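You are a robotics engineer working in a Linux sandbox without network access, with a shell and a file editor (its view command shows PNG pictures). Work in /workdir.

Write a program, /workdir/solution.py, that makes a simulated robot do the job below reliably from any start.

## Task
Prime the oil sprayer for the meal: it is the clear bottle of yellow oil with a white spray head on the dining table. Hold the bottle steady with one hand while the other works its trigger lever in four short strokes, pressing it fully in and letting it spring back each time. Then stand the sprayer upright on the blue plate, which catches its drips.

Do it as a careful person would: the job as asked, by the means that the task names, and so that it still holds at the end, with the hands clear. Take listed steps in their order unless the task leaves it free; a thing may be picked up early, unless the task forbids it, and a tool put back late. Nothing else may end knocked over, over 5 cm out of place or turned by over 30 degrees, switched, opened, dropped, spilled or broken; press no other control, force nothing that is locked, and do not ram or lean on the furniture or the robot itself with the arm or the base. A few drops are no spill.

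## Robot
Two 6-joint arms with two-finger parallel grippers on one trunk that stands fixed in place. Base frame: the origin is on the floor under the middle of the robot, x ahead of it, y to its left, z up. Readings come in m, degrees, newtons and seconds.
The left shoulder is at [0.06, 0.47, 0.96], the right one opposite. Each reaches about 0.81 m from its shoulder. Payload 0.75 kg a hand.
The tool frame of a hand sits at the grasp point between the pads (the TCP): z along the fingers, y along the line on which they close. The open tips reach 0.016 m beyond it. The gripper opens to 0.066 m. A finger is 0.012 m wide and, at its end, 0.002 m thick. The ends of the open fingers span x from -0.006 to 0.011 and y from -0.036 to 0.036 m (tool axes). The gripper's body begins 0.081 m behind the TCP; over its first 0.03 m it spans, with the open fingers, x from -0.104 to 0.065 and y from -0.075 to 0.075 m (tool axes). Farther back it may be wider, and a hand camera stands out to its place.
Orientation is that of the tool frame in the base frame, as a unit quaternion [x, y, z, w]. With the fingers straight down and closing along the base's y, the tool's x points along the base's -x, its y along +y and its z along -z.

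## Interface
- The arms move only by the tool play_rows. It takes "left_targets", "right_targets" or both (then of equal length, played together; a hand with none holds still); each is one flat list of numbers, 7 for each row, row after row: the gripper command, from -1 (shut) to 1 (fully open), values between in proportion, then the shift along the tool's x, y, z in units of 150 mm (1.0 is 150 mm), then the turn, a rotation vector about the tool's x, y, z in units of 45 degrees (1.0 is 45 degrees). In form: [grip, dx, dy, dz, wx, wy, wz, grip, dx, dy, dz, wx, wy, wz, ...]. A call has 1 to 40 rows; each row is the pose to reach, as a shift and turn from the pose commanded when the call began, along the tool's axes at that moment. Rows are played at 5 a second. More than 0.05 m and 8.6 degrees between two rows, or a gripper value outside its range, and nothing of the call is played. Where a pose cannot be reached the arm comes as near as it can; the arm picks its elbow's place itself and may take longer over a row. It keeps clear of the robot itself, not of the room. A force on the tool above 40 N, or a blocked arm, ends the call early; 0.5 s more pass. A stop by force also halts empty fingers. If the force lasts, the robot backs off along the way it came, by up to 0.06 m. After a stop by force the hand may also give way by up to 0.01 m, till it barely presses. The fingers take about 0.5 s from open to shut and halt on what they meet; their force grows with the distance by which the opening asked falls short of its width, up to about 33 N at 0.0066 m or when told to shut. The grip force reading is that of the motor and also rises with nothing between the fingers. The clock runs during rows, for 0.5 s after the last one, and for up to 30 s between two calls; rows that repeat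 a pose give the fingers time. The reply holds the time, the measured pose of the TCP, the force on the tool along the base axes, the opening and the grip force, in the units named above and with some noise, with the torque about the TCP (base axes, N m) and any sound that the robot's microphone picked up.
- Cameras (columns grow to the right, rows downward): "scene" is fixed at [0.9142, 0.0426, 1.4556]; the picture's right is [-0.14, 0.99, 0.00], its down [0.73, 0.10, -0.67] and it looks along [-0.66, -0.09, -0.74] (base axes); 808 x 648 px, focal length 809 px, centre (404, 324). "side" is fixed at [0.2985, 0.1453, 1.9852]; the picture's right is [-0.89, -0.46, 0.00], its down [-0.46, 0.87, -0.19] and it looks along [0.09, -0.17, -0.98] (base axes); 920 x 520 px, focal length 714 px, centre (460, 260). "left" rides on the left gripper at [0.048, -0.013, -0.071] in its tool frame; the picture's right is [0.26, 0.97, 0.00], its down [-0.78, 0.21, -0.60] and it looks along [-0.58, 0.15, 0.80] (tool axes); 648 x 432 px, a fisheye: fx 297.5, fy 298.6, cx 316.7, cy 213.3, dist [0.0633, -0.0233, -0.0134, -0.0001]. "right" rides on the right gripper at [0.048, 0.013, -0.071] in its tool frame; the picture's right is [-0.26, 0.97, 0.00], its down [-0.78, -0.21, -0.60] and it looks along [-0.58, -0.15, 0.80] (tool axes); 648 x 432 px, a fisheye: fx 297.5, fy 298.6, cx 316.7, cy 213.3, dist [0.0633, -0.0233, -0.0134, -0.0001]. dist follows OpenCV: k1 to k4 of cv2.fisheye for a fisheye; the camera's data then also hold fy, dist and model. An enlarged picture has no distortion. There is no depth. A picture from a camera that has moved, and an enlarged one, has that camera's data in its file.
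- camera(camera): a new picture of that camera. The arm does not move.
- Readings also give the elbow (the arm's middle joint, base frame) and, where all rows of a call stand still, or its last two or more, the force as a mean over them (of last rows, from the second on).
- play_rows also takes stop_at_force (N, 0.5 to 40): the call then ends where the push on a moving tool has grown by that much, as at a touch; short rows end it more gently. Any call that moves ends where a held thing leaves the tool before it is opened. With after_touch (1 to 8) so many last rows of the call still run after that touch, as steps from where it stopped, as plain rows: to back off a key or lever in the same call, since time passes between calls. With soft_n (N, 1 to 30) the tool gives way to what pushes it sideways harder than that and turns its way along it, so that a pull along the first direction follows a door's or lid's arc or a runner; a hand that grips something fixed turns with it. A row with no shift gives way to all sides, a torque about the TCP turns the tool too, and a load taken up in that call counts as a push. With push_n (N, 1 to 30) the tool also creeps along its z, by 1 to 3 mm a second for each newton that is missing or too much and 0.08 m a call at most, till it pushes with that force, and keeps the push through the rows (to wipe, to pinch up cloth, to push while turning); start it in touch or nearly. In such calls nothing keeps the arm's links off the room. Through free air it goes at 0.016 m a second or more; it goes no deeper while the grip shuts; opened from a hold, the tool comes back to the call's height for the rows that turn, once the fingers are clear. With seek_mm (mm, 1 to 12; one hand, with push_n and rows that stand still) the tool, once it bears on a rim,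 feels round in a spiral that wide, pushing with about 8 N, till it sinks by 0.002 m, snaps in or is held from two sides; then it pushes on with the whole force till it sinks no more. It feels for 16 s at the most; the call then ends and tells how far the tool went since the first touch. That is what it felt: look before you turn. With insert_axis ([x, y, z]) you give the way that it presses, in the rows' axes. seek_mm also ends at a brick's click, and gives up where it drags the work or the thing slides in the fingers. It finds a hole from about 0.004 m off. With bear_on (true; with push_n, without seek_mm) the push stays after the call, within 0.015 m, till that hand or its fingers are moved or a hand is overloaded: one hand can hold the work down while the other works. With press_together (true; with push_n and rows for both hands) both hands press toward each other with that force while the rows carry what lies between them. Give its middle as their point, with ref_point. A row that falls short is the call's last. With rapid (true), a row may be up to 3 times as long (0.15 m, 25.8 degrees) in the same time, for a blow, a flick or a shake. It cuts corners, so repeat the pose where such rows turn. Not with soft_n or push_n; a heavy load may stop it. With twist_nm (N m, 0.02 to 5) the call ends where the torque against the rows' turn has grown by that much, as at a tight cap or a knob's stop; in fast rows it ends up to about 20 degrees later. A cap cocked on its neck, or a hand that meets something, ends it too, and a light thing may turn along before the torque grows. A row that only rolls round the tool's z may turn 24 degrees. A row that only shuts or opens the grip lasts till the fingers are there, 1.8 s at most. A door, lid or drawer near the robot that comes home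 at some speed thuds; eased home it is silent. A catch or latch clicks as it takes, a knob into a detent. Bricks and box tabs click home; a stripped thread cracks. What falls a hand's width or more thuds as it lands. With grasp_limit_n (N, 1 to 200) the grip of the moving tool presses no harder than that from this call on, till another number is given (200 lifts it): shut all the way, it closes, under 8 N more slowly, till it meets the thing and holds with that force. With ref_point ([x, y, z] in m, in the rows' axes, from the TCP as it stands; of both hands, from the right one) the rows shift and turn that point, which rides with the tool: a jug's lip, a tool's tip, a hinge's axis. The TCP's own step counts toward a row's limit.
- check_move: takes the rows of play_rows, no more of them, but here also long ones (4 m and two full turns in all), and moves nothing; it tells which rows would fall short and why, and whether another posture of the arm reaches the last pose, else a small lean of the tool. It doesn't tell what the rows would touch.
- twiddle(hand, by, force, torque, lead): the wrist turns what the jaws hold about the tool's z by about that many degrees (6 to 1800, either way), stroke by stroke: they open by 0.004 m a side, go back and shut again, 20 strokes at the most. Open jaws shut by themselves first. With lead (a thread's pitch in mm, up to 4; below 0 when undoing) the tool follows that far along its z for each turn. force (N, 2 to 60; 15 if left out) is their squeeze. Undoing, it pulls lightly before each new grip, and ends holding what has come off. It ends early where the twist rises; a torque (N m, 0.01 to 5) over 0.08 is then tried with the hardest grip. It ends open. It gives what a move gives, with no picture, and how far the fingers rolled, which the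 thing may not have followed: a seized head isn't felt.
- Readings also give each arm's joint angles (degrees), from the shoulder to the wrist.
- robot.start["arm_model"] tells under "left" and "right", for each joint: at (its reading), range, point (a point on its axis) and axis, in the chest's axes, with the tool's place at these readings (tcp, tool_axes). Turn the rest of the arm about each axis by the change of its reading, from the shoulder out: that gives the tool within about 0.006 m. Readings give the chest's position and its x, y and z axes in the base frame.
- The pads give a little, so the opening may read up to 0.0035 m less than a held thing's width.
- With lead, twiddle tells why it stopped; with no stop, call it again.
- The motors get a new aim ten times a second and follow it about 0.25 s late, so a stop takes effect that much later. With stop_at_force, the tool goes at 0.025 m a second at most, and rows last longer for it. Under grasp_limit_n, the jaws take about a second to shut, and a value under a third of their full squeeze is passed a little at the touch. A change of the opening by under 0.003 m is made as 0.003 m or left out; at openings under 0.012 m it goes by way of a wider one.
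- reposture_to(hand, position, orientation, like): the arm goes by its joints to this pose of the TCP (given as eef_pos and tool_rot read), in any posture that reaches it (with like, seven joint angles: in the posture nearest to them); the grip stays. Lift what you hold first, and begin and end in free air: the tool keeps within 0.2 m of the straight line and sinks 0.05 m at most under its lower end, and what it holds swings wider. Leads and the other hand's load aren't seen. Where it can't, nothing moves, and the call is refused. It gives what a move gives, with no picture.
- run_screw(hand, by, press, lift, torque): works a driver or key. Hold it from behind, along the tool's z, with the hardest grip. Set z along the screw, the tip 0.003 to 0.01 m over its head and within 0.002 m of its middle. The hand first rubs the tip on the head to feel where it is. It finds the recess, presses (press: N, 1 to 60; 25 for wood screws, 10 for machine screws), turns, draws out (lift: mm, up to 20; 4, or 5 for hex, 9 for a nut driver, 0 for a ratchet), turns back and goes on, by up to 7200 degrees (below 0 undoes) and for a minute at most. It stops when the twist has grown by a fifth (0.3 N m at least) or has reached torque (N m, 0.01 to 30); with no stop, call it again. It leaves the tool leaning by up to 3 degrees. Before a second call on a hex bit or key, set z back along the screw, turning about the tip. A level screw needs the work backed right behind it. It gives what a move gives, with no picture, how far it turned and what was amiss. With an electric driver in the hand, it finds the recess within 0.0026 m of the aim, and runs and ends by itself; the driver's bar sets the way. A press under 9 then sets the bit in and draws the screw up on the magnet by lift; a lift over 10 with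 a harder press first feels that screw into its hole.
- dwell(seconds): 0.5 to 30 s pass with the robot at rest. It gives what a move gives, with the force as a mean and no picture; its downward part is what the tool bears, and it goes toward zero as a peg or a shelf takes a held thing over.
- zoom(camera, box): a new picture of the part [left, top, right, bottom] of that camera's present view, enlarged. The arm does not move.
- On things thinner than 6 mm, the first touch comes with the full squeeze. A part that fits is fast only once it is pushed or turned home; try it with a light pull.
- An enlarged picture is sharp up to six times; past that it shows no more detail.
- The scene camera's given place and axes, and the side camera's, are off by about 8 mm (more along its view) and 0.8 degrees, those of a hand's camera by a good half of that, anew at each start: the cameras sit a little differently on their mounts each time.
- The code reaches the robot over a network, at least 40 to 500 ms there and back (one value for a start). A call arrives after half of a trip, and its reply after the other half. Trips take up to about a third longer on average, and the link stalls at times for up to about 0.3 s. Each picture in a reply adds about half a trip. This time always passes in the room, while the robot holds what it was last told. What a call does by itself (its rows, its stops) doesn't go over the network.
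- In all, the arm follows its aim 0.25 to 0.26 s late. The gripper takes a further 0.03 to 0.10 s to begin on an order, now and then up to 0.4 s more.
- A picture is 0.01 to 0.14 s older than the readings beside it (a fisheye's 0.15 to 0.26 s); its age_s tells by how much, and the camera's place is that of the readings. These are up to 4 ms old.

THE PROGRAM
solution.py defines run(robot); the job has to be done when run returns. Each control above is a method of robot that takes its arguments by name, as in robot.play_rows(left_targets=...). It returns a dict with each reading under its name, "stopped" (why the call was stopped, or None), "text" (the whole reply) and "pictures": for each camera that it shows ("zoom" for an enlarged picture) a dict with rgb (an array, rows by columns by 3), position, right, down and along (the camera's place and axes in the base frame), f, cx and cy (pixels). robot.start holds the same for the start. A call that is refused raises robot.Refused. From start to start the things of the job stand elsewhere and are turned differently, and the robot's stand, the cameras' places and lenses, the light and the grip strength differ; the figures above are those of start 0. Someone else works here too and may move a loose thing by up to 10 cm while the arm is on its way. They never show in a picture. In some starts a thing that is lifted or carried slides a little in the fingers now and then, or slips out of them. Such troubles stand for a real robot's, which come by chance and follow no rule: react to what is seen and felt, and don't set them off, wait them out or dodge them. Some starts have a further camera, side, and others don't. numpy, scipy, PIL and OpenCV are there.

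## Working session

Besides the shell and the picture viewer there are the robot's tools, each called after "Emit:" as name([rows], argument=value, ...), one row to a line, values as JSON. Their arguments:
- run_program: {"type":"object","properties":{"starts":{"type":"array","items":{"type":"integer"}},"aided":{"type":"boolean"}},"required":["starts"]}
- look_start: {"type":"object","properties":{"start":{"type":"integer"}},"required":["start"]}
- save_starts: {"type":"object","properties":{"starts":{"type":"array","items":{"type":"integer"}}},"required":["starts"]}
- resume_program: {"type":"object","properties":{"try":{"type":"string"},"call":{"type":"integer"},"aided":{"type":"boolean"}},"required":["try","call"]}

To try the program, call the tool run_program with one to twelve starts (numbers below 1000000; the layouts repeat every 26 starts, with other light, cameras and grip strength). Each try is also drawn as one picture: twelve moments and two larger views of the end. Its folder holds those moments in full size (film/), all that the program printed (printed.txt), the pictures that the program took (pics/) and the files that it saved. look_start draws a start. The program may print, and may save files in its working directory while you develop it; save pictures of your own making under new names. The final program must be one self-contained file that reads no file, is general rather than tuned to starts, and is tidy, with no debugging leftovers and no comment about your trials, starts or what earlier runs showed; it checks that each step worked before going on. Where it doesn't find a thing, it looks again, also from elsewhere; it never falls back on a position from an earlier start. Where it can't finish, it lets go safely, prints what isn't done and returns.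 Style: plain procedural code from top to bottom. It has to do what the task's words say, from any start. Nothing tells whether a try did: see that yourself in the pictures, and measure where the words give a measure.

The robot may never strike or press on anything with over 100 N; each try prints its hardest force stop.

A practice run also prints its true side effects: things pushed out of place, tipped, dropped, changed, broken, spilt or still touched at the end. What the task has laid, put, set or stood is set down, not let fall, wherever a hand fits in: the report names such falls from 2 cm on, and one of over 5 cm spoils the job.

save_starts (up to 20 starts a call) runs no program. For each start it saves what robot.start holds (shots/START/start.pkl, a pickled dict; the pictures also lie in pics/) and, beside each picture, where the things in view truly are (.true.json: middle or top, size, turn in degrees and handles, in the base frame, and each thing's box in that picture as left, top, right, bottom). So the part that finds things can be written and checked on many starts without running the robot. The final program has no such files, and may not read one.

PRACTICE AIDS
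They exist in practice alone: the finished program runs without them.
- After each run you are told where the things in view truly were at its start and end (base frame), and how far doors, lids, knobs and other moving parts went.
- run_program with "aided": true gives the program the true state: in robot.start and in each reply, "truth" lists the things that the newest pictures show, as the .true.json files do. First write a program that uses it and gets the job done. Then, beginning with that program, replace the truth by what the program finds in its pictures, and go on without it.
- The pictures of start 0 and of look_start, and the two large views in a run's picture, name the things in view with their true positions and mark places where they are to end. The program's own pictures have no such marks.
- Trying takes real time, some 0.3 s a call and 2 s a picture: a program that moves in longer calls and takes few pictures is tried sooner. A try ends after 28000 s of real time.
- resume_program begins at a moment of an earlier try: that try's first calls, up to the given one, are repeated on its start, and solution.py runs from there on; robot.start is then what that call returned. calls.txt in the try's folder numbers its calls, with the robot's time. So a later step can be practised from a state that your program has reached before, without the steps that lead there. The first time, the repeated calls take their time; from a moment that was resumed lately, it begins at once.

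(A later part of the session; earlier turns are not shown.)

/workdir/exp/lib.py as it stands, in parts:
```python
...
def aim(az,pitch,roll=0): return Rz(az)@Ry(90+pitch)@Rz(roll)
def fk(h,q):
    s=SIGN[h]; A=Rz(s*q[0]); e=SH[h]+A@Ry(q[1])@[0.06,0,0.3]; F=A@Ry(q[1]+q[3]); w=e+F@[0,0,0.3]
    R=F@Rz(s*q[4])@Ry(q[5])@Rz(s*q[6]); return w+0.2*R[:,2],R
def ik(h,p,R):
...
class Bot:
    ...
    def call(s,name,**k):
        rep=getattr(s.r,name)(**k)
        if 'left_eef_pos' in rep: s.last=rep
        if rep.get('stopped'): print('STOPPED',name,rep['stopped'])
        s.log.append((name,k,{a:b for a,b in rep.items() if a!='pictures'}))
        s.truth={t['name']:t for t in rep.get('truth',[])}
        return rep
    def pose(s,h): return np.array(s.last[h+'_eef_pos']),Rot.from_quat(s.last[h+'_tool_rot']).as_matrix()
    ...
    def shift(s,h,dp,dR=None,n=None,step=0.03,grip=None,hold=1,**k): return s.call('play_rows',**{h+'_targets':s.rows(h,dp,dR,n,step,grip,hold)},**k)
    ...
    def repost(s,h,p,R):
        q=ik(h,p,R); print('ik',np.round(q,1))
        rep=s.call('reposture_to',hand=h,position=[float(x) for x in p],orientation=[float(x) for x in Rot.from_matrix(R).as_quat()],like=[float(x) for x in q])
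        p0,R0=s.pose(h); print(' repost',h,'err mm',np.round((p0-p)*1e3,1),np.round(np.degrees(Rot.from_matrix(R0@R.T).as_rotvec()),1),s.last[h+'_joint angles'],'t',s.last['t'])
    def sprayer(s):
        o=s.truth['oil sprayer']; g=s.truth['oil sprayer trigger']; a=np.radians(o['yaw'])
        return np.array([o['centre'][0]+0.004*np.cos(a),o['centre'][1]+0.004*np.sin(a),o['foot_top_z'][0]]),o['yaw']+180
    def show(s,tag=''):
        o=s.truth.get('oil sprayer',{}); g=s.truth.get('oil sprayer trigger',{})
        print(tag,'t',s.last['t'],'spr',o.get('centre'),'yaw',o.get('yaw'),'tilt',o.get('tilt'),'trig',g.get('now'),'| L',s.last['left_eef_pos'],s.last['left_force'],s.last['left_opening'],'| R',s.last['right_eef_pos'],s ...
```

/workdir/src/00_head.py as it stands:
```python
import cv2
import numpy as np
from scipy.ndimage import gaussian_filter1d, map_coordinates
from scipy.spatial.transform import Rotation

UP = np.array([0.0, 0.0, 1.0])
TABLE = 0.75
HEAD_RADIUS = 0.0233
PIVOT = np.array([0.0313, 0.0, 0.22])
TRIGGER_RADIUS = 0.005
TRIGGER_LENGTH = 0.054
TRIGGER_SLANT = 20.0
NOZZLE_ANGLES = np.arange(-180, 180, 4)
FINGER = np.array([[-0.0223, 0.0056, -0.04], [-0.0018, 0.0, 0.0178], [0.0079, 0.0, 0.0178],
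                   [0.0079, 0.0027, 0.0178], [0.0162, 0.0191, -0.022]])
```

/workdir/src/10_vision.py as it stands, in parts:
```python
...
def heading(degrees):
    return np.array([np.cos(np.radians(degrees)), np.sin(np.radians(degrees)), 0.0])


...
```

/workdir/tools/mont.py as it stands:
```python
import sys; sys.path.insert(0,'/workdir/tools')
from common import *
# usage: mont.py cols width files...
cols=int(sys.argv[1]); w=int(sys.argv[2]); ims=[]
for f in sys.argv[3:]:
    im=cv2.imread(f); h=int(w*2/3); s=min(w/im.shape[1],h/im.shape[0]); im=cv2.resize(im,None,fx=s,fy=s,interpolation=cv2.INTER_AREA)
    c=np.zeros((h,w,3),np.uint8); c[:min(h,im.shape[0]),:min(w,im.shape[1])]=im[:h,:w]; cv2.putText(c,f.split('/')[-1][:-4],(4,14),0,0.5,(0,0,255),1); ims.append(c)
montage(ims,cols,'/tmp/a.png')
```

```bash
cd /workdir; d=$(ls -d runs/* | tail -1); head -48 $d/printed.txt | cut -c1-230; ls $d/pics/*.png | xargs -n1 basename | tr '\n' ' '
```

```text
left [ 0.04662973 -0.01620657 -0.06973194] 0.9660118222236633
right [ 0.04958929  0.01309515 -0.07418819] 0.9730644822120667
ik [ 19.4  -4.    0.  134.9 -60.4 -40.3  42.8]
 repost right err mm [  1.4   1.1 -13.3] [-0.9  1.7 -0.2] [19.7, -2.2, 0.0, 134.8, -60.1, -39.7, 42.7] t 5.6
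 move right err mm [-1.7 -1.3  9.1] deg [ 0.4 -0.9  0.2] F [-2.2, -0.2, 7.1] t 7.4
fit (array([-22.2, -30.1, 118.4]), array([-55.2,  -0.6, -15.4])) [ 0.5144 -0.1408  0.7519] [-0.7 -1.3] {'oil': 0.733978807926178, 'head': 0.557970404624939}
 move right err mm [ 2.6 -0.4  0.7] deg [-0.1 -0.2 -0.1] F [-9.4, -3.6, 6.5] t 10.1
 move right err mm [1.  2.6 0.1] deg [ 0.1 -0.3 -0. ] F [-1.6, -0.6, 6.2] t 11.1
fit (array([-18. ,   4.2,  65.3]), array([-55.6,  -0.3, -14. ])) [ 0.5098 -0.1387  0.7526] [-0.2 -0.8] {'oil': 0.7894690632820129, 'head': 0.502682089805603}
 move right err mm [-2.5 -1.9 -0.8] deg [ 0.1 -0.1  0.2] F [-9.1, -6.1, 5.5] t 13.2
 move right err mm [-0.1 -0.6 -4. ] deg [-0.4  0.9 -0.1] F [-4.9, -2.6, 4.2] t 14.3
fit (array([-15.1,   2.1,  38. ]), array([-55.1,   0.3, -15.7])) [ 0.5082 -0.1372  0.7529] [-0.1 -1. ] {'oil': 0.7654631733894348, 'head': 0.5754590034484863}
 move right err mm [ 1.4  0.8 -1.2] deg [-0.   0.1 -0.2] F [1.8, 0.9, 2.1] t 15.9
 move right err mm [ 0.2  1.6 -1. ] deg [-0.1 -0.1  0.4] F [2.9, 3.4, -0.8] t 16.9
fit (array([-10.5,  -1. ,  36.7]), array([-55.3,  -0.3, -14.9])) [ 0.5078 -0.1374  0.7524] [-0.1 -1.1] {'oil': 0.6346805691719055, 'head': 0.6659979224205017}
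 move right err mm [-1.7 -2.5  7.4] deg None F [-10.3, -6.5, 5.9] t 19.2
fit (array([5.8, 3. , 5.7]), array([-55.6,  -0.4, -13.7])) {'oil': 0.6505681276321411, 'head': 0.5563395619392395}
in t 19.2 spr [0.487, -0.123, 0.87] yaw -35.0 tilt 0 trig -0.0 | L [0.3254, 0.1396, 1.0229] [0.1, -0.3, 0.2] 0.066 | R [0.506, -0.1421, 0.8748] [-10.3, -6.5, 5.9] 0.066 0.0
closed t 21.6 spr [0.49, -0.124, 0.87] yaw -36.0 tilt 0 trig -0.0 | L [0.3254, 0.1396, 1.0229] [0.4, -0.6, 0.1] 0.066 | R [0.5062, -0.1409, 0.8746] [-5.0, -3.3, 2.4] 0.0581 33.3
fit (array([ 5.5, -0.3,  4.7]), array([-55.6,  -0.7, -13.7])) {'oil': 0.7373612523078918, 'head': 0.640800416469574}
inhand (array([ 5.5, -0.3,  4.7]), array([-55.6,  -0.7, -13.7])) 144 21.417210684996014 142.70178240908638 {'oil': 0.7192934155464172, 'head': 0.5746522545814514, 'nozzle': 0.5760203003883362, 'trigger': 0.6833280324935913}
 move right err mm [ -1.3  -0.8 -26.7] deg None F [10.1, 5.5, -15.6] t 24.8
lifted t 24.8 spr [0.489, -0.125, 0.883] yaw -36.0 tilt 2 trig -0.0 | L [0.3254, 0.1396, 1.0229] [0.1, -0.2, 0.6] 0.066 | R [0.5049, -0.1417, 0.8879] [10.1, 5.5, -15.6] 0.0581 32.4
 move right err mm [-0.3 -3.7 19.7] deg [ 0.4 -1.8 -0.5] F [-13.1, -8.6, 1.5] t 27.2
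 move right err mm [ 0.9  0.  -1.4] deg [-0.1  0.2  0. ] F [-13.0, -9.3, 1.8] t 28.4
carried t 28.4 spr [0.472, -0.018, 0.905] yaw -16.0 tilt 0 trig -0.0 | L [0.3254, 0.1396, 1.0229] [0.0, -0.7, 0.5] 0.066 | R [0.4909, -0.03, 0.9132] [-13.0, -9.3, 1.8] 0.0581 33.5
ik [ 28.9  14.9   0.  113.5 -75.1 -56.7  50.2]
 repost left err mm [ 0.5 -1.4 -1. ] [ 0.2 -0.   0. ] [29.2, 15.2, 0.0, 113.2, -75.1, -56.3, 50.2] t 32.2
 move left err mm [-6.   1.7 -6.8] deg [ 0.9  1.  -0.2] F [-13.4, 6.4, 4.8] t 33.5
 move left err mm [-0.2 -0.3 -0.5] deg [-0.   0.   0.1] F [-13.1, 5.9, 4.4] t 34.5
presser fit [ 0.00102825 -0.00049951  0.00287038] 163.4416402247382 {'head': 0.595906674861908, 'nozzle': 0.666039228439331, 'trigger': 0.8880417346954346}
 move left err mm [3.5 3.  1.7] deg None F [-11.2, 11.9, 3.0] t 40.6
 move left err mm [ 1.2 -0.7  1.5] deg None F [-8.2, 7.9, 4.3] t 41.6
ready t 41.6 spr [0.472, -0.017, 0.904] yaw -16.0 tilt 0 trig -0.0 | L [0.3995, 0.0059, 0.9641] [-8.2, 7.9, 4.3] 0.0 | R [0.4908, -0.0289, 0.9127] [-3.9, -4.2, 0.4] 0.0581 33.2
push 5 t 43.1 spr [0.472, -0.017, 0.904] yaw -16.0 tilt 0 trig -0.0 | L [0.4013, 0.0041, 0.9629] [-12.5, 11.4, 2.7] 0.0 | R [0.4908, -0.0288, 0.9125] [-3.7, -2.0, 0.0] 0.0581 32.9
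push 10 t 44.2 spr [0.472, -0.017, 0.904] yaw -16.0 tilt 0 trig -0.0 | L [0.4048, 0.0017, 0.9619] [-13.3, 10.6, 2.4] 0.0 | R [0.4907, -0.0288, 0.9124] [-3.7, -1.9, -0.5] 0.0581 33.0
push 15 t 45.2 spr [0.472, -0.017, 0.904] yaw -16.0 tilt 0 trig -0.0 | L [0.4092, 0.0006, 0.9621] [-14.2, 11.1, 3.9] 0.0 | R [0.4907, -0.0287, 0.9123] [-3.1, -1.9, 0.6] 0.0581 33.2
push 20 t 46.2 spr [0.472, -0.017, 0.904] yaw -16.0 tilt 0 trig -0.0 | L [0.4146, -0.0001, 0.962] [-13.2, 11.0, 2.2] 0.0 | R [0.4907, -0.0285, 0.9125] [-3.8, -2.2, -0.5] 0.0581 32.8
push 25 t 47.4 spr [0.473, -0.018, 0.904] yaw -16.0 tilt 0 trig -0.0 | L [0.4177, -0.0019, 0.9628] [-15.6, 12.4, 2.8] 0.0 | R [0.4921, -0.03, 0.9122] [-2.6, -3.9, 0.1] 0.0581 32.9
push 30 t 48.4 spr [0.476, -0.021, 0.904] yaw -17.0 tilt 1 trig -0.0 | L [0.4209, -0.0043, 0.963] [-16.7, 12.8, 3.2] 0.0 | R [0.4951, -0.033, 0.9123] [-0.6, -5.1, -0.7] 0.0581 32.6
push 35 t 49.4 spr [0.479, -0.023, 0.904] yaw -17.0 tilt 1 trig 0.4 | L [0.4245, -0.007, 0.9627] [-18.1, 14.1, 4.3] 0.0 | R [0.4978, -0.0355, 0.912] [0.9, -6.0, -0.8] 0.0581 32.7
push 40 t 50.5 spr [0.481, -0.025, 0.904] yaw -17.0 tilt 2 trig 1.8 | L [0.4274, -0.0097, 0.9624] [-19.4, 14.9, 3.9] 0.0 | R [0.4994, -0.0372, 0.912] [1.4, -6.2, -0.4] 0.0581 32.4
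push 45 t 51.6 spr [0.483, -0.026, 0.903] yaw -18.0 tilt 2 trig 3.3 | L [0.4306, -0.0115, 0.9618] [-21.4, 14.9, 4.2] 0.0 | R [0.5013, -0.0384, 0.912] [1.4, -6.2, -1.6] 0.0581 32.7
push 50 t 52.6 spr [0.485, -0.028, 0.903] yaw -18.0 tilt 3 trig 5.0 | L [0.4339, -0.0139, 0.9615] [-22.2, 15.7, 4.5] 0.0 | R [0.5029, -0.04, 0.912] [3.0, -6.0, -1.0] 0.0581 32.8
push 55 t 53.7 spr [0.487, -0.03, 0.904] yaw -18.0 tilt 4 trig 6.6 | L [0.438, -0.0164, 0.9613] [-24.8, 15.9, 3.5] 0.0 | R [0.505, -0.0418, 0.9121] [3.0, -7.9, -1.5] 0.0581 32.6
push 60 t 54.7 spr [0.489, -0.031, 0.903] yaw -19.0 tilt 4 trig 8.6 | L [0.4418, -0.0188, 0.9606] [-25.1, 16.6, 4.5] 0.0 | R [0.5071, -0.0436, 0.9121] [3.9, -7.7, -0.5] 0.0581 32.7
push 65 t 55.9 spr [0.49, -0.033, 0.903] yaw -19.0 tilt 5 trig 10.0 | L [0.4446, -0.0207, 0.9606] [-26.9, 17.4, 2.6] 0.0 | R [0.5086, -0.045, 0.9121] [5.3, -8.4, -0.4] 0.0581 32.7
push 70 t 56.9 spr [0.492, -0.034, 0.903] yaw -19.0 tilt 6 trig 11.7 | L [0.4478, -0.0233, 0.9602] [-28.1, 17.8, 5.0] 0.0 | R [0.5101, -0.046, 0.9123] [5.8, -9.3, -1.7] 0.0581 32.5
000_left.png 000_right.png 000_scene.png 000_side.png 002_left.png 003_right.png 007_right.png 011_right.png 014_right.png 018_right.png 020_right.png 022_right.png 023_right.png 029_right.png 034_left.png 035_scene.png 040_left.png 041_right.png 042_scene.png 047_right.png 053_right.png 059_right.png 065_right.png 
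```

```bash
cd /workdir; d=runs/005_start0; sed -n 34,44p $d/calls.txt; python3 tools/mont.py 3 560 $d/pics/{022_right,034_left,040_left,041_right,042_scene,065_right}.png
cat > exp/e3.py <<'EOF'
def run(robot):
    b=Bot(robot); b.grip={'left':-1,'right':-1}; b.call('dwell',seconds=0.5); P,taz=b.sprayer(); n=heading(taz)
    def sh(tag): b.show(tag); print('      gf',b.last['left_gripper_force'],b.last['right_wrist_torque'],b.last['right_joint angles'],b.last['left_joint angles'])
    sh('start')
    for rep in range(2):
        for g in (-0.6,-0.2,0.2,0.6,1.0):
            b.shift('left',[0,0,0],grip=g,hold=1); sh(f'g {g}')
        b.call('camera',camera='right')
        b.shift('left',[0,0,0],grip=-1,hold=2); sh('shut')
        b.shift('right',0.012*n); sh('preload')
EOF
cat src/00_head.py src/10_vision.py exp/lib.py exp/lib2.py exp/e3.py > solution.py
```

```text
34 41.9 s camera
35 42.1 s camera
36 43.1 s play_rows
37 44.2 s play_rows
38 45.2 s play_rows
39 46.2 s play_rows
40 46.4 s camera
41 47.4 s play_rows
42 48.4 s play_rows
43 49.4 s play_rows
44 50.5 s play_rows
```

View /tmp/a.png

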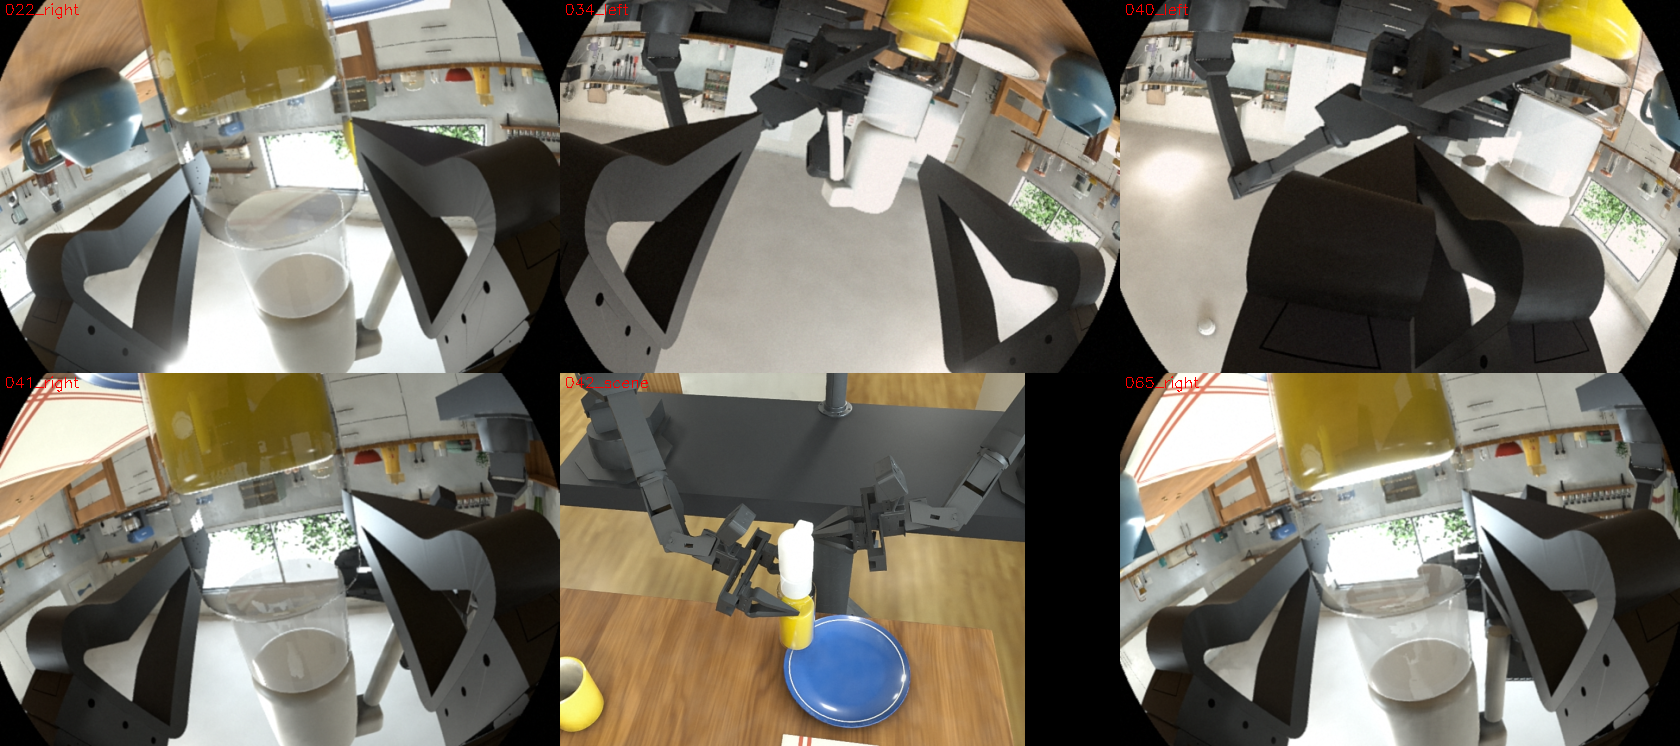

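Emit:
resume_program(try="runs/005_start0", call=39, aided=true)

```text
start 0: the program ran to its end; ended at 66 s after 17 calls; force stops 0; side effects: oil sprayer is still touched; oil sprayer trigger is still touched; picture: runs/006_start0/film.png
truly, at the start (base frame, m): oil sprayer middle [0.487, -0.123, 0.87], turned -35.0 degrees; oil sprayer trigger middle [0.456, -0.101, 0.943], turned to -0.0 degrees (shut 0.0, open 20.0); side plate middle [0.51, 0.07, 0.761], turned 90.0 degrees
truly, at the end (base frame, m): oil sprayer middle [0.46, -0.016, 0.892], turned -18.0 degrees; oil sprayer trigger middle [0.427, -0.003, 0.966], turned to -0.0 degrees (shut 0.0, open 20.0); side plate middle [0.51, 0.07, 0.761], turned 90.0 degrees; tea jug middle [0.829, -0.105, 0.807], turned -70.0 degrees; napkin middle [0.79, 0.14, 0.75], its own corners [[0.95, -0.02, 0.75], [0.95, 0.3, 0.75], [0.63, 0.3, 0.75], [0.63, -0.02, 0.75]], 100% lying open; mug middle [0.624, -0.367, 0.798], turned -110.0 degrees
truly, parts that move: oil sprayer trigger turns from 0 (shut) to 20 (open) degrees: -0 at the start, -0 to 6.5 on the way, -0 at the end
04, -0.34] [33.5, 38.7, 0.0, 92.7, -65.5, -45.6, 45.4] [40.1, 30.3, 0.0, 99.7, -65.6, -50.3, 44.5]
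preload t 57.6 spr [0.464, -0.013, 0.897] yaw -16.0 tilt 1 trig -0.0 | L [0.4068, -0.005, 0.9624] [-3.3, 2.6, -0.5] 0.0 | R [0.4827, -0.0251, 0.9053] [10.1, 4.7, -6.8] 0.0581 32.8
      gf 25.5 [0.12, -0.01, 0.36] [34.4, 38.7, 0.0, 93.9, -64.0, -45.5, 44.2] [40.1, 30.3, 0.0, 99.7, -65.6, -50.3, 44.6]
g -0.6 t 58.8 spr [0.467, -0.016, 0.896] yaw -17.0 tilt 2 trig -0.0 | L [0.4035, -0.007, 0.962] [-0.4, -1.8, -0.9] 0.0126 | R [0.486, -0.028, 0.9045] [10.6, 3.1, -5.5] 0.0581 33.2
      gf 0.2 [0.03, 0.09, 0.11] [34.1, 38.7, 0.0, 94.0, -63.7, -45.2, 44.4] [40.5, 30.3, 0.0, 99.7, -65.7, -50.2, 44.7]
g -0.2 t 60.0 spr [0.47, -0.018, 0.896] yaw -18.0 tilt 2 trig 1.4 | L [0.4011, -0.0086, 0.9619] [-2.5, -1.2, -1.3] 0.0255 | R [0.4882, -0.0298, 0.9045] [9.6, 3.3, -7.0] 0.0581 32.7
      gf 0.1 [0.2, 0.19, 0.16] [33.9, 38.7, 0.0, 94.0, -63.5, -45.0, 44.6] [40.7, 30.3, 0.0, 99.7, -65.9, -50.2, 44.7]
g 0.2 t 61.2 spr [0.472, -0.019, 0.897] yaw -18.0 tilt 3 trig 2.1 | L [0.3983, -0.01, 0.9625] [-5.5, -0.7, 2.0] 0.0384 | R [0.4906, -0.0317, 0.9049] [10.7, 1.9, -6.6] 0.0581 32.6
      gf 0.0 [0.18, 0.28, 0.08] [33.7, 38.6, 0.0, 94.0, -63.3, -45.0, 45.1] [40.9, 30.3, 0.0, 99.7, -66.0, -50.6, 44.5]
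g 0.6 t 62.4 spr [0.474, -0.02, 0.897] yaw -19.0 tilt 3 trig 4.5 | L [0.3965, -0.0109, 0.9622] [-6.8, -0.5, 0.1] 0.0512 | R [0.4921, -0.0329, 0.9048] [10.5, 2.6, -6.3] 0.0581 33.2
      gf 0.0 [0.32, 0.42, 0.05] [33.5, 38.6, 0.0, 94.0, -63.1, -44.9, 45.4] [41.1, 30.3, 0.0, 99.7, -66.2, -50.6, 44.8]
g 1.0 t 63.6 spr [0.476, -0.022, 0.897] yaw -19.0 tilt 4 trig 6.5 | L [0.3941, -0.0123, 0.9617] [-6.9, -0.3, 0.4] 0.0644 | R [0.4942, -0.0345, 0.9049] [11.8, 1.1, -6.9] 0.0581 33.2
      gf 0.0 [0.28, 0.48, 0.0] [33.3, 38.6, 0.0, 94.1, -62.9, -44.8, 45.6] [41.4, 30.3, 0.0, 99.7, -66.4, -50.6, 44.9]
shut t 65.4 spr [0.464, -0.013, 0.896] yaw -17.0 tilt 2 trig -0.0 | L [0.4069, -0.005, 0.962] [-1.9, 0.2, -0.1] 0.0 | R [0.4825, -0.0253, 0.9039] [6.2, 4.1, -5.9] 0.0581 32.8
      gf 26.5 [-0.17, 0.05, -0.18] [34.5, 38.6, 0.0, 94.1, -63.8, -45.0, 44.0] [40.1, 30.3, 0.0, 99.7, -65.6, -50.0, 44.5]
preload t 66.4 spr [0.46, -0.016, 0.892] yaw -18.0 tilt 2 trig -0.0 | L [0.405, -0.0061, 0.9616] [-2.8, 0.0, -0.1] 0.0 | R [0.4788, -0.0278, 0.9001] [19.3, 6.8, -11.3] 0.0581 32.8
      gf 25.3 [0.31, -0.01, 0.33] [34.9, 38.2, 0.0, 96.0, -61.1, -45.0, 42.0] [40.3, 30.3, 0.0, 99.7, -65.7, -50.0, 44.6]
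```

```bash
cd /workdir; d=$(ls -d runs/* | tail -1); head -18 $d/printed.txt | cut -c1-230
```

```text
start t 47.4 spr [0.472, -0.017, 0.904] yaw -16.0 tilt 0 trig -0.0 | L [0.4147, -0.0002, 0.9622] [-12.3, 9.9, 2.2] 0.0 | R [0.4906, -0.0287, 0.9122] [-3.3, -1.7, 1.0] 0.0581 32.5
      gf 23.0 [-0.11, 0.03, -0.08] [33.5, 38.5, 0.0, 92.7, -65.6, -45.7, 45.2] [39.4, 30.3, 0.0, 99.7, -65.1, -49.8, 44.5]
g -0.6 t 49.4 spr [0.475, -0.019, 0.903] yaw -17.0 tilt 1 trig -0.0 | L [0.4121, -0.0017, 0.9615] [-2.5, 1.2, 1.3] 0.0128 | R [0.4932, -0.0309, 0.9115] [-1.7, -4.1, -0.6] 0.0581 33.5
      gf 0.1 [-0.16, 0.01, -0.06] [33.2, 38.6, 0.0, 92.7, -65.6, -45.7, 45.4] [39.6, 30.3, 0.0, 99.7, -65.6, -49.8, 44.5]
g -0.2 t 50.6 spr [0.477, -0.021, 0.903] yaw -17.0 tilt 1 trig -0.0 | L [0.409, -0.0035, 0.9619] [-3.7, 0.8, 0.7] 0.0262 | R [0.496, -0.0332, 0.9116] [-0.6, -3.3, -1.0] 0.0581 33.0
      gf 0.1 [-0.04, 0.15, -0.01] [32.9, 38.6, 0.0, 92.7, -65.3, -45.6, 45.8] [39.9, 30.3, 0.0, 99.7, -65.6, -50.1, 44.5]
g 0.2 t 52.3 spr [0.48, -0.023, 0.903] yaw -18.0 tilt 1 trig -0.0 | L [0.4051, -0.0059, 0.9621] [1.5, -0.5, 1.5] 0.0389 | R [0.498, -0.0351, 0.9115] [0.5, -5.0, 0.0] 0.0581 32.7
      gf 0.0 [0.07, 0.16, 0.09] [32.7, 38.6, 0.0, 92.7, -65.3, -45.6, 45.8] [40.2, 30.3, 0.0, 99.7, -65.9, -50.4, 44.6]
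g 0.6 t 53.5 spr [0.481, -0.024, 0.903] yaw -18.0 tilt 2 trig 2.2 | L [0.4023, -0.0078, 0.9615] [-1.0, -2.1, -1.3] 0.052 | R [0.4995, -0.0364, 0.9117] [1.0, -5.2, -0.6] 0.0581 33.1
      gf 0.0 [0.31, 0.2, 0.17] [32.5, 38.6, 0.0, 92.7, -65.1, -45.6, 46.1] [40.6, 30.3, 0.0, 99.7, -66.0, -50.2, 44.7]
g 1.0 t 54.8 spr [0.483, -0.026, 0.903] yaw -18.0 tilt 2 trig 3.2 | L [0.3994, -0.0093, 0.9618] [-3.6, 0.1, 2.8] 0.0649 | R [0.5015, -0.0383, 0.9118] [0.9, -3.9, -1.4] 0.0581 32.8
      gf 0.0 [0.33, 0.37, 0.13] [32.3, 38.7, 0.0, 92.7, -64.9, -45.5, 46.5] [40.8, 30.3, 0.0, 99.7, -66.1, -50.5, 44.8]
shut t 56.6 spr [0.473, -0.017, 0.902] yaw -16.0 tilt 1 trig -0.0 | L [0.4068, -0.005, 0.9625] [-3.4, 2.4, -0.3] 0.0 | R [0.4914, -0.0288, 0.9108] [-1.9, -1.6, -1.4] 0.0581 32.8
      gf 26.1 [-0.18, 0.04, -0.34] [33.5, 38.7, 0.0, 92.7, -65.5, -45.6, 45.4] [40.1, 30.3, 0.0, 99.7, -65.6, -50.3, 44.5]
preload t 57.6 spr [0.464, -0.013, 0.897] yaw -16.0 tilt 1 trig -0.0 | L [0.4068, -0.005, 0.9624] [-3.3, 2.6, -0.5] 0.0 | R [0.4827, -0.0251, 0.9053] [10.1, 4.7, -6.8] 0.0581 32.8
      gf 25.5 [0.12, -0.01, 0.36] [34.4, 38.7, 0.0, 93.9, -64.0, -45.5, 44.2] [40.1, 30.3, 0.0, 99.7, -65.6, -50.3, 44.6]
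g -0.6 t 58.8 spr [0.467, -0.016, 0.896] yaw -17.0 tilt 2 trig -0.0 | L [0.4035, -0.007, 0.962] [-0.4, -1.8, -0.9] 0.0126 | R [0.486, -0.028, 0.9045] [10.6, 3.1, -5.5] 0.0581 33.2
      gf 0.2 [0.03, 0.09, 0.11] [34.1, 38.7, 0.0, 94.0, -63.7, -45.2, 44.4] [40.5, 30.3, 0.0, 99.7, -65.7, -50.2, 44.7]
```

```bash
cd /workdir; cat > exp/e4.py <<'EOF'
def run(robot):
    b=Bot(robot); h='right'; R=aim(60,15); c=np.array([0.47,-0.08,1.10]); b.repost(h,c,R)
    def sh(tag):
        p,Q=b.pose(h); q=np.array(b.last[h+'_joint angles']); F=np.array(b.last[h+'_force']); T=np.array(b.last[h+'_wrist_torque'])
        J=np.array([np.r_[(fk(h,q+0.01*e)[0]-fk(h,q)[0]),Rot.from_matrix(fk(h,q+0.01*e)[1]@fk(h,q)[1].T).as_rotvec()]/np.radians(0.01) for e in np.eye(7)])
        k=[0,1,3,4,5,6]; print('%-12s t %.1f'%(tag,b.last['t']),'err',np.round((p-c)*1e3,1),'dq',np.round(ik(h,p,Q)-ik(h,c,R),2)[k],'tau',np.round(J@np.r_[F,T],2)[k],'F',F)
    def go(d,n=None,hold=1,g=1):
        nonlocal c
        d=np.array(d,float); n=n or 2; rows=[]
        for k in list(range(1,n+1))+[n]*hold: rows+=[g,*(R.T@d*k/n/0.15),0,0,0]
        b.call('play_rows',right_targets=[float(x) for x in rows]); c=c+d; sh(str(np.round(d*1e3).astype(int)))
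    np.set_printoptions(suppress=True,linewidth=200)
    sh('repost'); b.call('dwell',seconds=2); sh('dwell'); b.call('dwell',seconds=5); sh('dwell')
    go([0,0,-0.04]); b.call('dwell',seconds=2); sh('dwell'); go([0,0,0]); go([0,0,0.005]); go([0,0,0.005]); go([0,0,0.005]); go([0,0,0.025]); b.call('dwell',seconds=2); sh('dwell')
    go([0.04,0,0],8); go([0,0,0],g=-1,hold=3); go([0,0,0],g=1,hold=3); go([-0.04,0,0],8); go([0.04,0,0],1); go([0,0.04,0],4); go([0,-0.04,0],4); go([0,0.002,0]); go([0,0.002,0]); go([0,0.002,0]); go([0,0.002,0])
    for ax in np.eye(3):
        rows=[]
        for a in (0.012,-0.009,0.006,-0.004,0.002,0,0): rows+=[1,*(R.T@ax*a/0.15),0,0,0]
        b.call('play_rows',right_targets=[float(x) for x in rows]); sh('dither')
EOF
cat exp/lib.py exp/e4.py > solution.py
```

```text
(no output)
```

Emit:
run_program(starts=[0])

```text
start 0: the program ran to its end; ended at 48 s after 25 calls; force stops 0; side effects: none; picture: runs/007_start0/film.png
truly, at the start (base frame, m): oil sprayer middle [0.487, -0.123, 0.87], turned -35.0 degrees; oil sprayer trigger middle [0.456, -0.101, 0.943], turned to -0.0 degrees (shut 0.0, open 20.0); side plate middle [0.51, 0.07, 0.761], turned 90.0 degrees
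truly, at the end (base frame, m): oil sprayer middle [0.487, -0.123, 0.87], turned -35.0 degrees; oil sprayer trigger middle [0.456, -0.101, 0.943], turned to -0.0 degrees (shut 0.0, open 20.0); side plate middle [0.51, 0.07, 0.761], turned 90.0 degrees; tea jug middle [0.829, -0.105, 0.807], turned -70.0 degrees; mug middle [0.624, -0.367, 0.798], turned -110.0 degrees
truly, parts that move: oil sprayer trigger turns from 0 (shut) to 20 (open) degrees: -0 at the start, -0 to -0 on the way, -0 at the end
0.06] F [-5.5 -6.9 -2.2]
[0 0 5]      t 20.1 err [  0.2  -0.4 -19.6] dq [ 0.03  1.31  0.93  0.53  0.16 -0.72] tau [-0.16  2.43  3.59 -0.49  0.07  0.08] F [-4.3 -5.  -5.6]
[ 0  0 25]   t 21.3 err [  2.    1.4 -29.1] dq [ 0.02  2.24  0.98  0.55  0.05 -0.8 ] tau [-0.95  4.84  3.45 -0.52  0.53  0.03] F [ 2.4 -0.7 -8.4]
dwell        t 23.9 err [  2.2   1.4 -27.4] dq [-0.06  2.19  0.81  0.28 -0.16 -0.58] tau [-0.61  4.31  2.68 -0.37  0.44  0.06] F [ 3.   0.8 -7.1]
[40  0  0]   t 26.3 err [-1.1  0.9 -8.7] dq [ 0.24  0.37  0.57 -0.15 -0.35 -0.03] tau [ 1.61 -0.9   3.07 -0.47 -1.08  0.08] F [-13.5  -7.3  -1.9]
[0 0 0]      t 28.3 err [-0.7  0.6 -8.7] dq [ 0.19  0.39  0.39 -0.97 -0.34  0.7 ] tau [ 1.48 -1.48  2.25 -0.38 -1.13  0.  ] F [-12.1  -6.8  -0.7]
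[0 0 0]      t 30.3 err [-0.2  0.7 -7.8] dq [ 0.19  0.41  0.3  -0.71 -0.38  0.5 ] tau [ 1.01 -2.33  0.62 -0.25 -0.74 -0.11] F [-8.6 -4.8  1.8]
[-40   0   0] t 32.8 err [  5.4   1.6 -24.2] dq [-0.27  2.44  0.07  0.07 -0.27 -0.38] tau [-2.2   2.57 -2.28  0.31  1.25 -0.09] F [14.8  7.8 -1.2]
[40  0  0]   t 33.8 err [-2.7 -2.5 -9.5] dq [-0.   -0.18  1.5   0.47 -0.21 -0.88] tau [ 1.77 -0.72  3.22 -0.51 -1.13  0.08] F [-13.6  -7.   -2.2]
[ 0 40  0]   t 35.4 err [-1.  -2.6 -9.5] dq [-0.22  0.08  1.09  0.13  0.28 -0.42] tau [ 0.68 -1.11  2.68 -0.32 -1.27  0.1 ] F [-11.3  -9.9  -1.3]
[  0 -40   0] t 37.0 err [  4.7   3.3 -26.1] dq [ 0.11  2.5  -0.   -0.1  -0.26 -0.24] tau [-1.17  2.69 -2.07  0.24  1.63 -0.13] F [13.7  9.9 -1.3]
[0 2 0]      t 38.2 err [  4.5   1.2 -26.3] dq [-0.1   2.27  0.41  0.29 -0.12 -0.63] tau [-1.63  2.97 -1.53  0.17  1.39 -0.1 ] F [13.5  7.8 -2. ]
[0 2 0]      t 39.4 err [  3.3   0.4 -25.9] dq [-0.13  2.    0.7   0.25 -0.03 -0.69] tau [-0.96  2.72  0.97 -0.19  0.42 -0.  ] F [ 4.6  1.2 -3.7]
[0 2 0]      t 40.6 err [  2.2  -0.2 -25.6] dq [-0.17  1.79  0.93  0.16  0.13 -0.53] tau [-0.6   2.82  2.13 -0.31  0.08  0.07] F [ 0.8 -1.2 -4.8]
[0 2 0]      t 41.9 err [  1.4   0.  -23.6] dq [-0.13  1.58  0.94  0.21  0.19 -0.49] tau [-0.5   1.85  1.95 -0.36 -0.13 -0.  ] F [-0.9 -2.6 -3.5]
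dither       t 43.9 err [  1.9   1.9 -18.8] dq [ 0.09  1.53  0.36  0.02 -0.11 -0.31] tau [-0.16  1.64  0.19 -0.06  0.34 -0.02] F [ 3.5  2.7 -1.8]
dither       t 45.9 err [  1.4   2.6 -19.5] dq [ 0.24  1.54  0.45  0.19 -0.34 -0.53] tau [0.19 1.68 0.17 0.02 0.47 0.05] F [ 3.   3.8 -1.9]
dither       t 47.9 err [  0.9   1.9 -21.5] dq [ 0.19  1.52  0.64 -0.3  -0.27  0.02] tau [-0.21  1.52  0.55 -0.2   0.29 -0.09] F [ 2.1  1.4 -2. ]
```

```bash
cd /workdir; d=$(ls -d runs/* | tail -1); head -12 $d/printed.txt | cut -c1-230
```

```text
ik [ 35.4   7.9   0.  101.  -84.4 -23.8  77.1]
 repost right err mm [ 0.3  0.8 -3.1] [-0.4 -0.1 -0.1] [35.6, 8.2, 0.0, 101.0, -84.2, -23.3, 76.5] t 3.1
repost       t 3.1 err [ 0.3  0.8 -3.1] dq [ 0.19  0.25  0.11  0.36  0.41 -0.68] tau [ 0.65 -2.62 -1.99  0.15 -0.18 -0.16] F [-1.4  0.9  4.5]
dwell        t 5.8 err [ 0.3  0.6 -4.2] dq [ 0.16  0.29  0.18  0.26  0.4  -0.56] tau [ 0.75 -2.2  -1.38  0.06 -0.27 -0.14] F [-2.1  0.3  3.6]
dwell        t 11.4 err [ 0.2  0.3 -5.7] dq [ 0.08  0.37  0.35  0.64  0.18 -0.93] tau [ 0.31 -2.19 -1.08  0.04 -0.22 -0.12] F [-2.4 -1.2  3.3]
[  0   0 -40] t 12.6 err [ 0.7 -0.1 -2.2] dq [ 0.03  0.18 -0.02 -0.12  0.29  0.02] tau [ 0.94 -2.73 -2.5   0.41 -0.54  0.04] F [-0.3  2.7  5.2]
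dwell        t 15.2 err [ 0.4 -0.5 -3.1] dq [ 0.01  0.17  0.18  0.24  0.2  -0.39] tau [ 0.58 -2.13 -1.6   0.31 -0.34  0.07] F [-1.1  1.1  3.9]
[0 0 0]      t 16.4 err [ 0.4 -0.5 -3.5] dq [ 0.05  0.16  0.14 -0.1   0.41 -0.04] tau [ 0.21 -2.14 -1.73  0.37 -0.22  0.09] F [-0.4  0.9  4. ]
[0 0 5]      t 17.6 err [ -0.5  -0.5 -10.1] dq [ 0.03  0.58  0.64  0.54  0.06 -0.78] tau [ 0.43 -0.26  1.93 -0.24 -0.49  0.1 ] F [-6.2 -5.4 -1.1]
[0 0 5]      t 18.9 err [ -0.2  -0.3 -15.1] dq [ 0.06  0.97  0.76  0.46  0.19 -0.68] tau [-0.46  0.33  2.47 -0.32 -0.14  0.06] F [-5.5 -6.9 -2.2]
[0 0 5]      t 20.1 err [  0.2  -0.4 -19.6] dq [ 0.03  1.31  0.93  0.53  0.16 -0.72] tau [-0.16  2.43  3.59 -0.49  0.07  0.08] F [-4.3 -5.  -5.6]
[ 0  0 25]   t 21.3 err [  2.    1.4 -29.1] dq [ 0.02  2.24  0.98  0.55  0.05 -0.8 ] tau [-0.95  4.84  3.45 -0.52  0.53  0.03] F [ 2.4 -0.7 -8.4]
```

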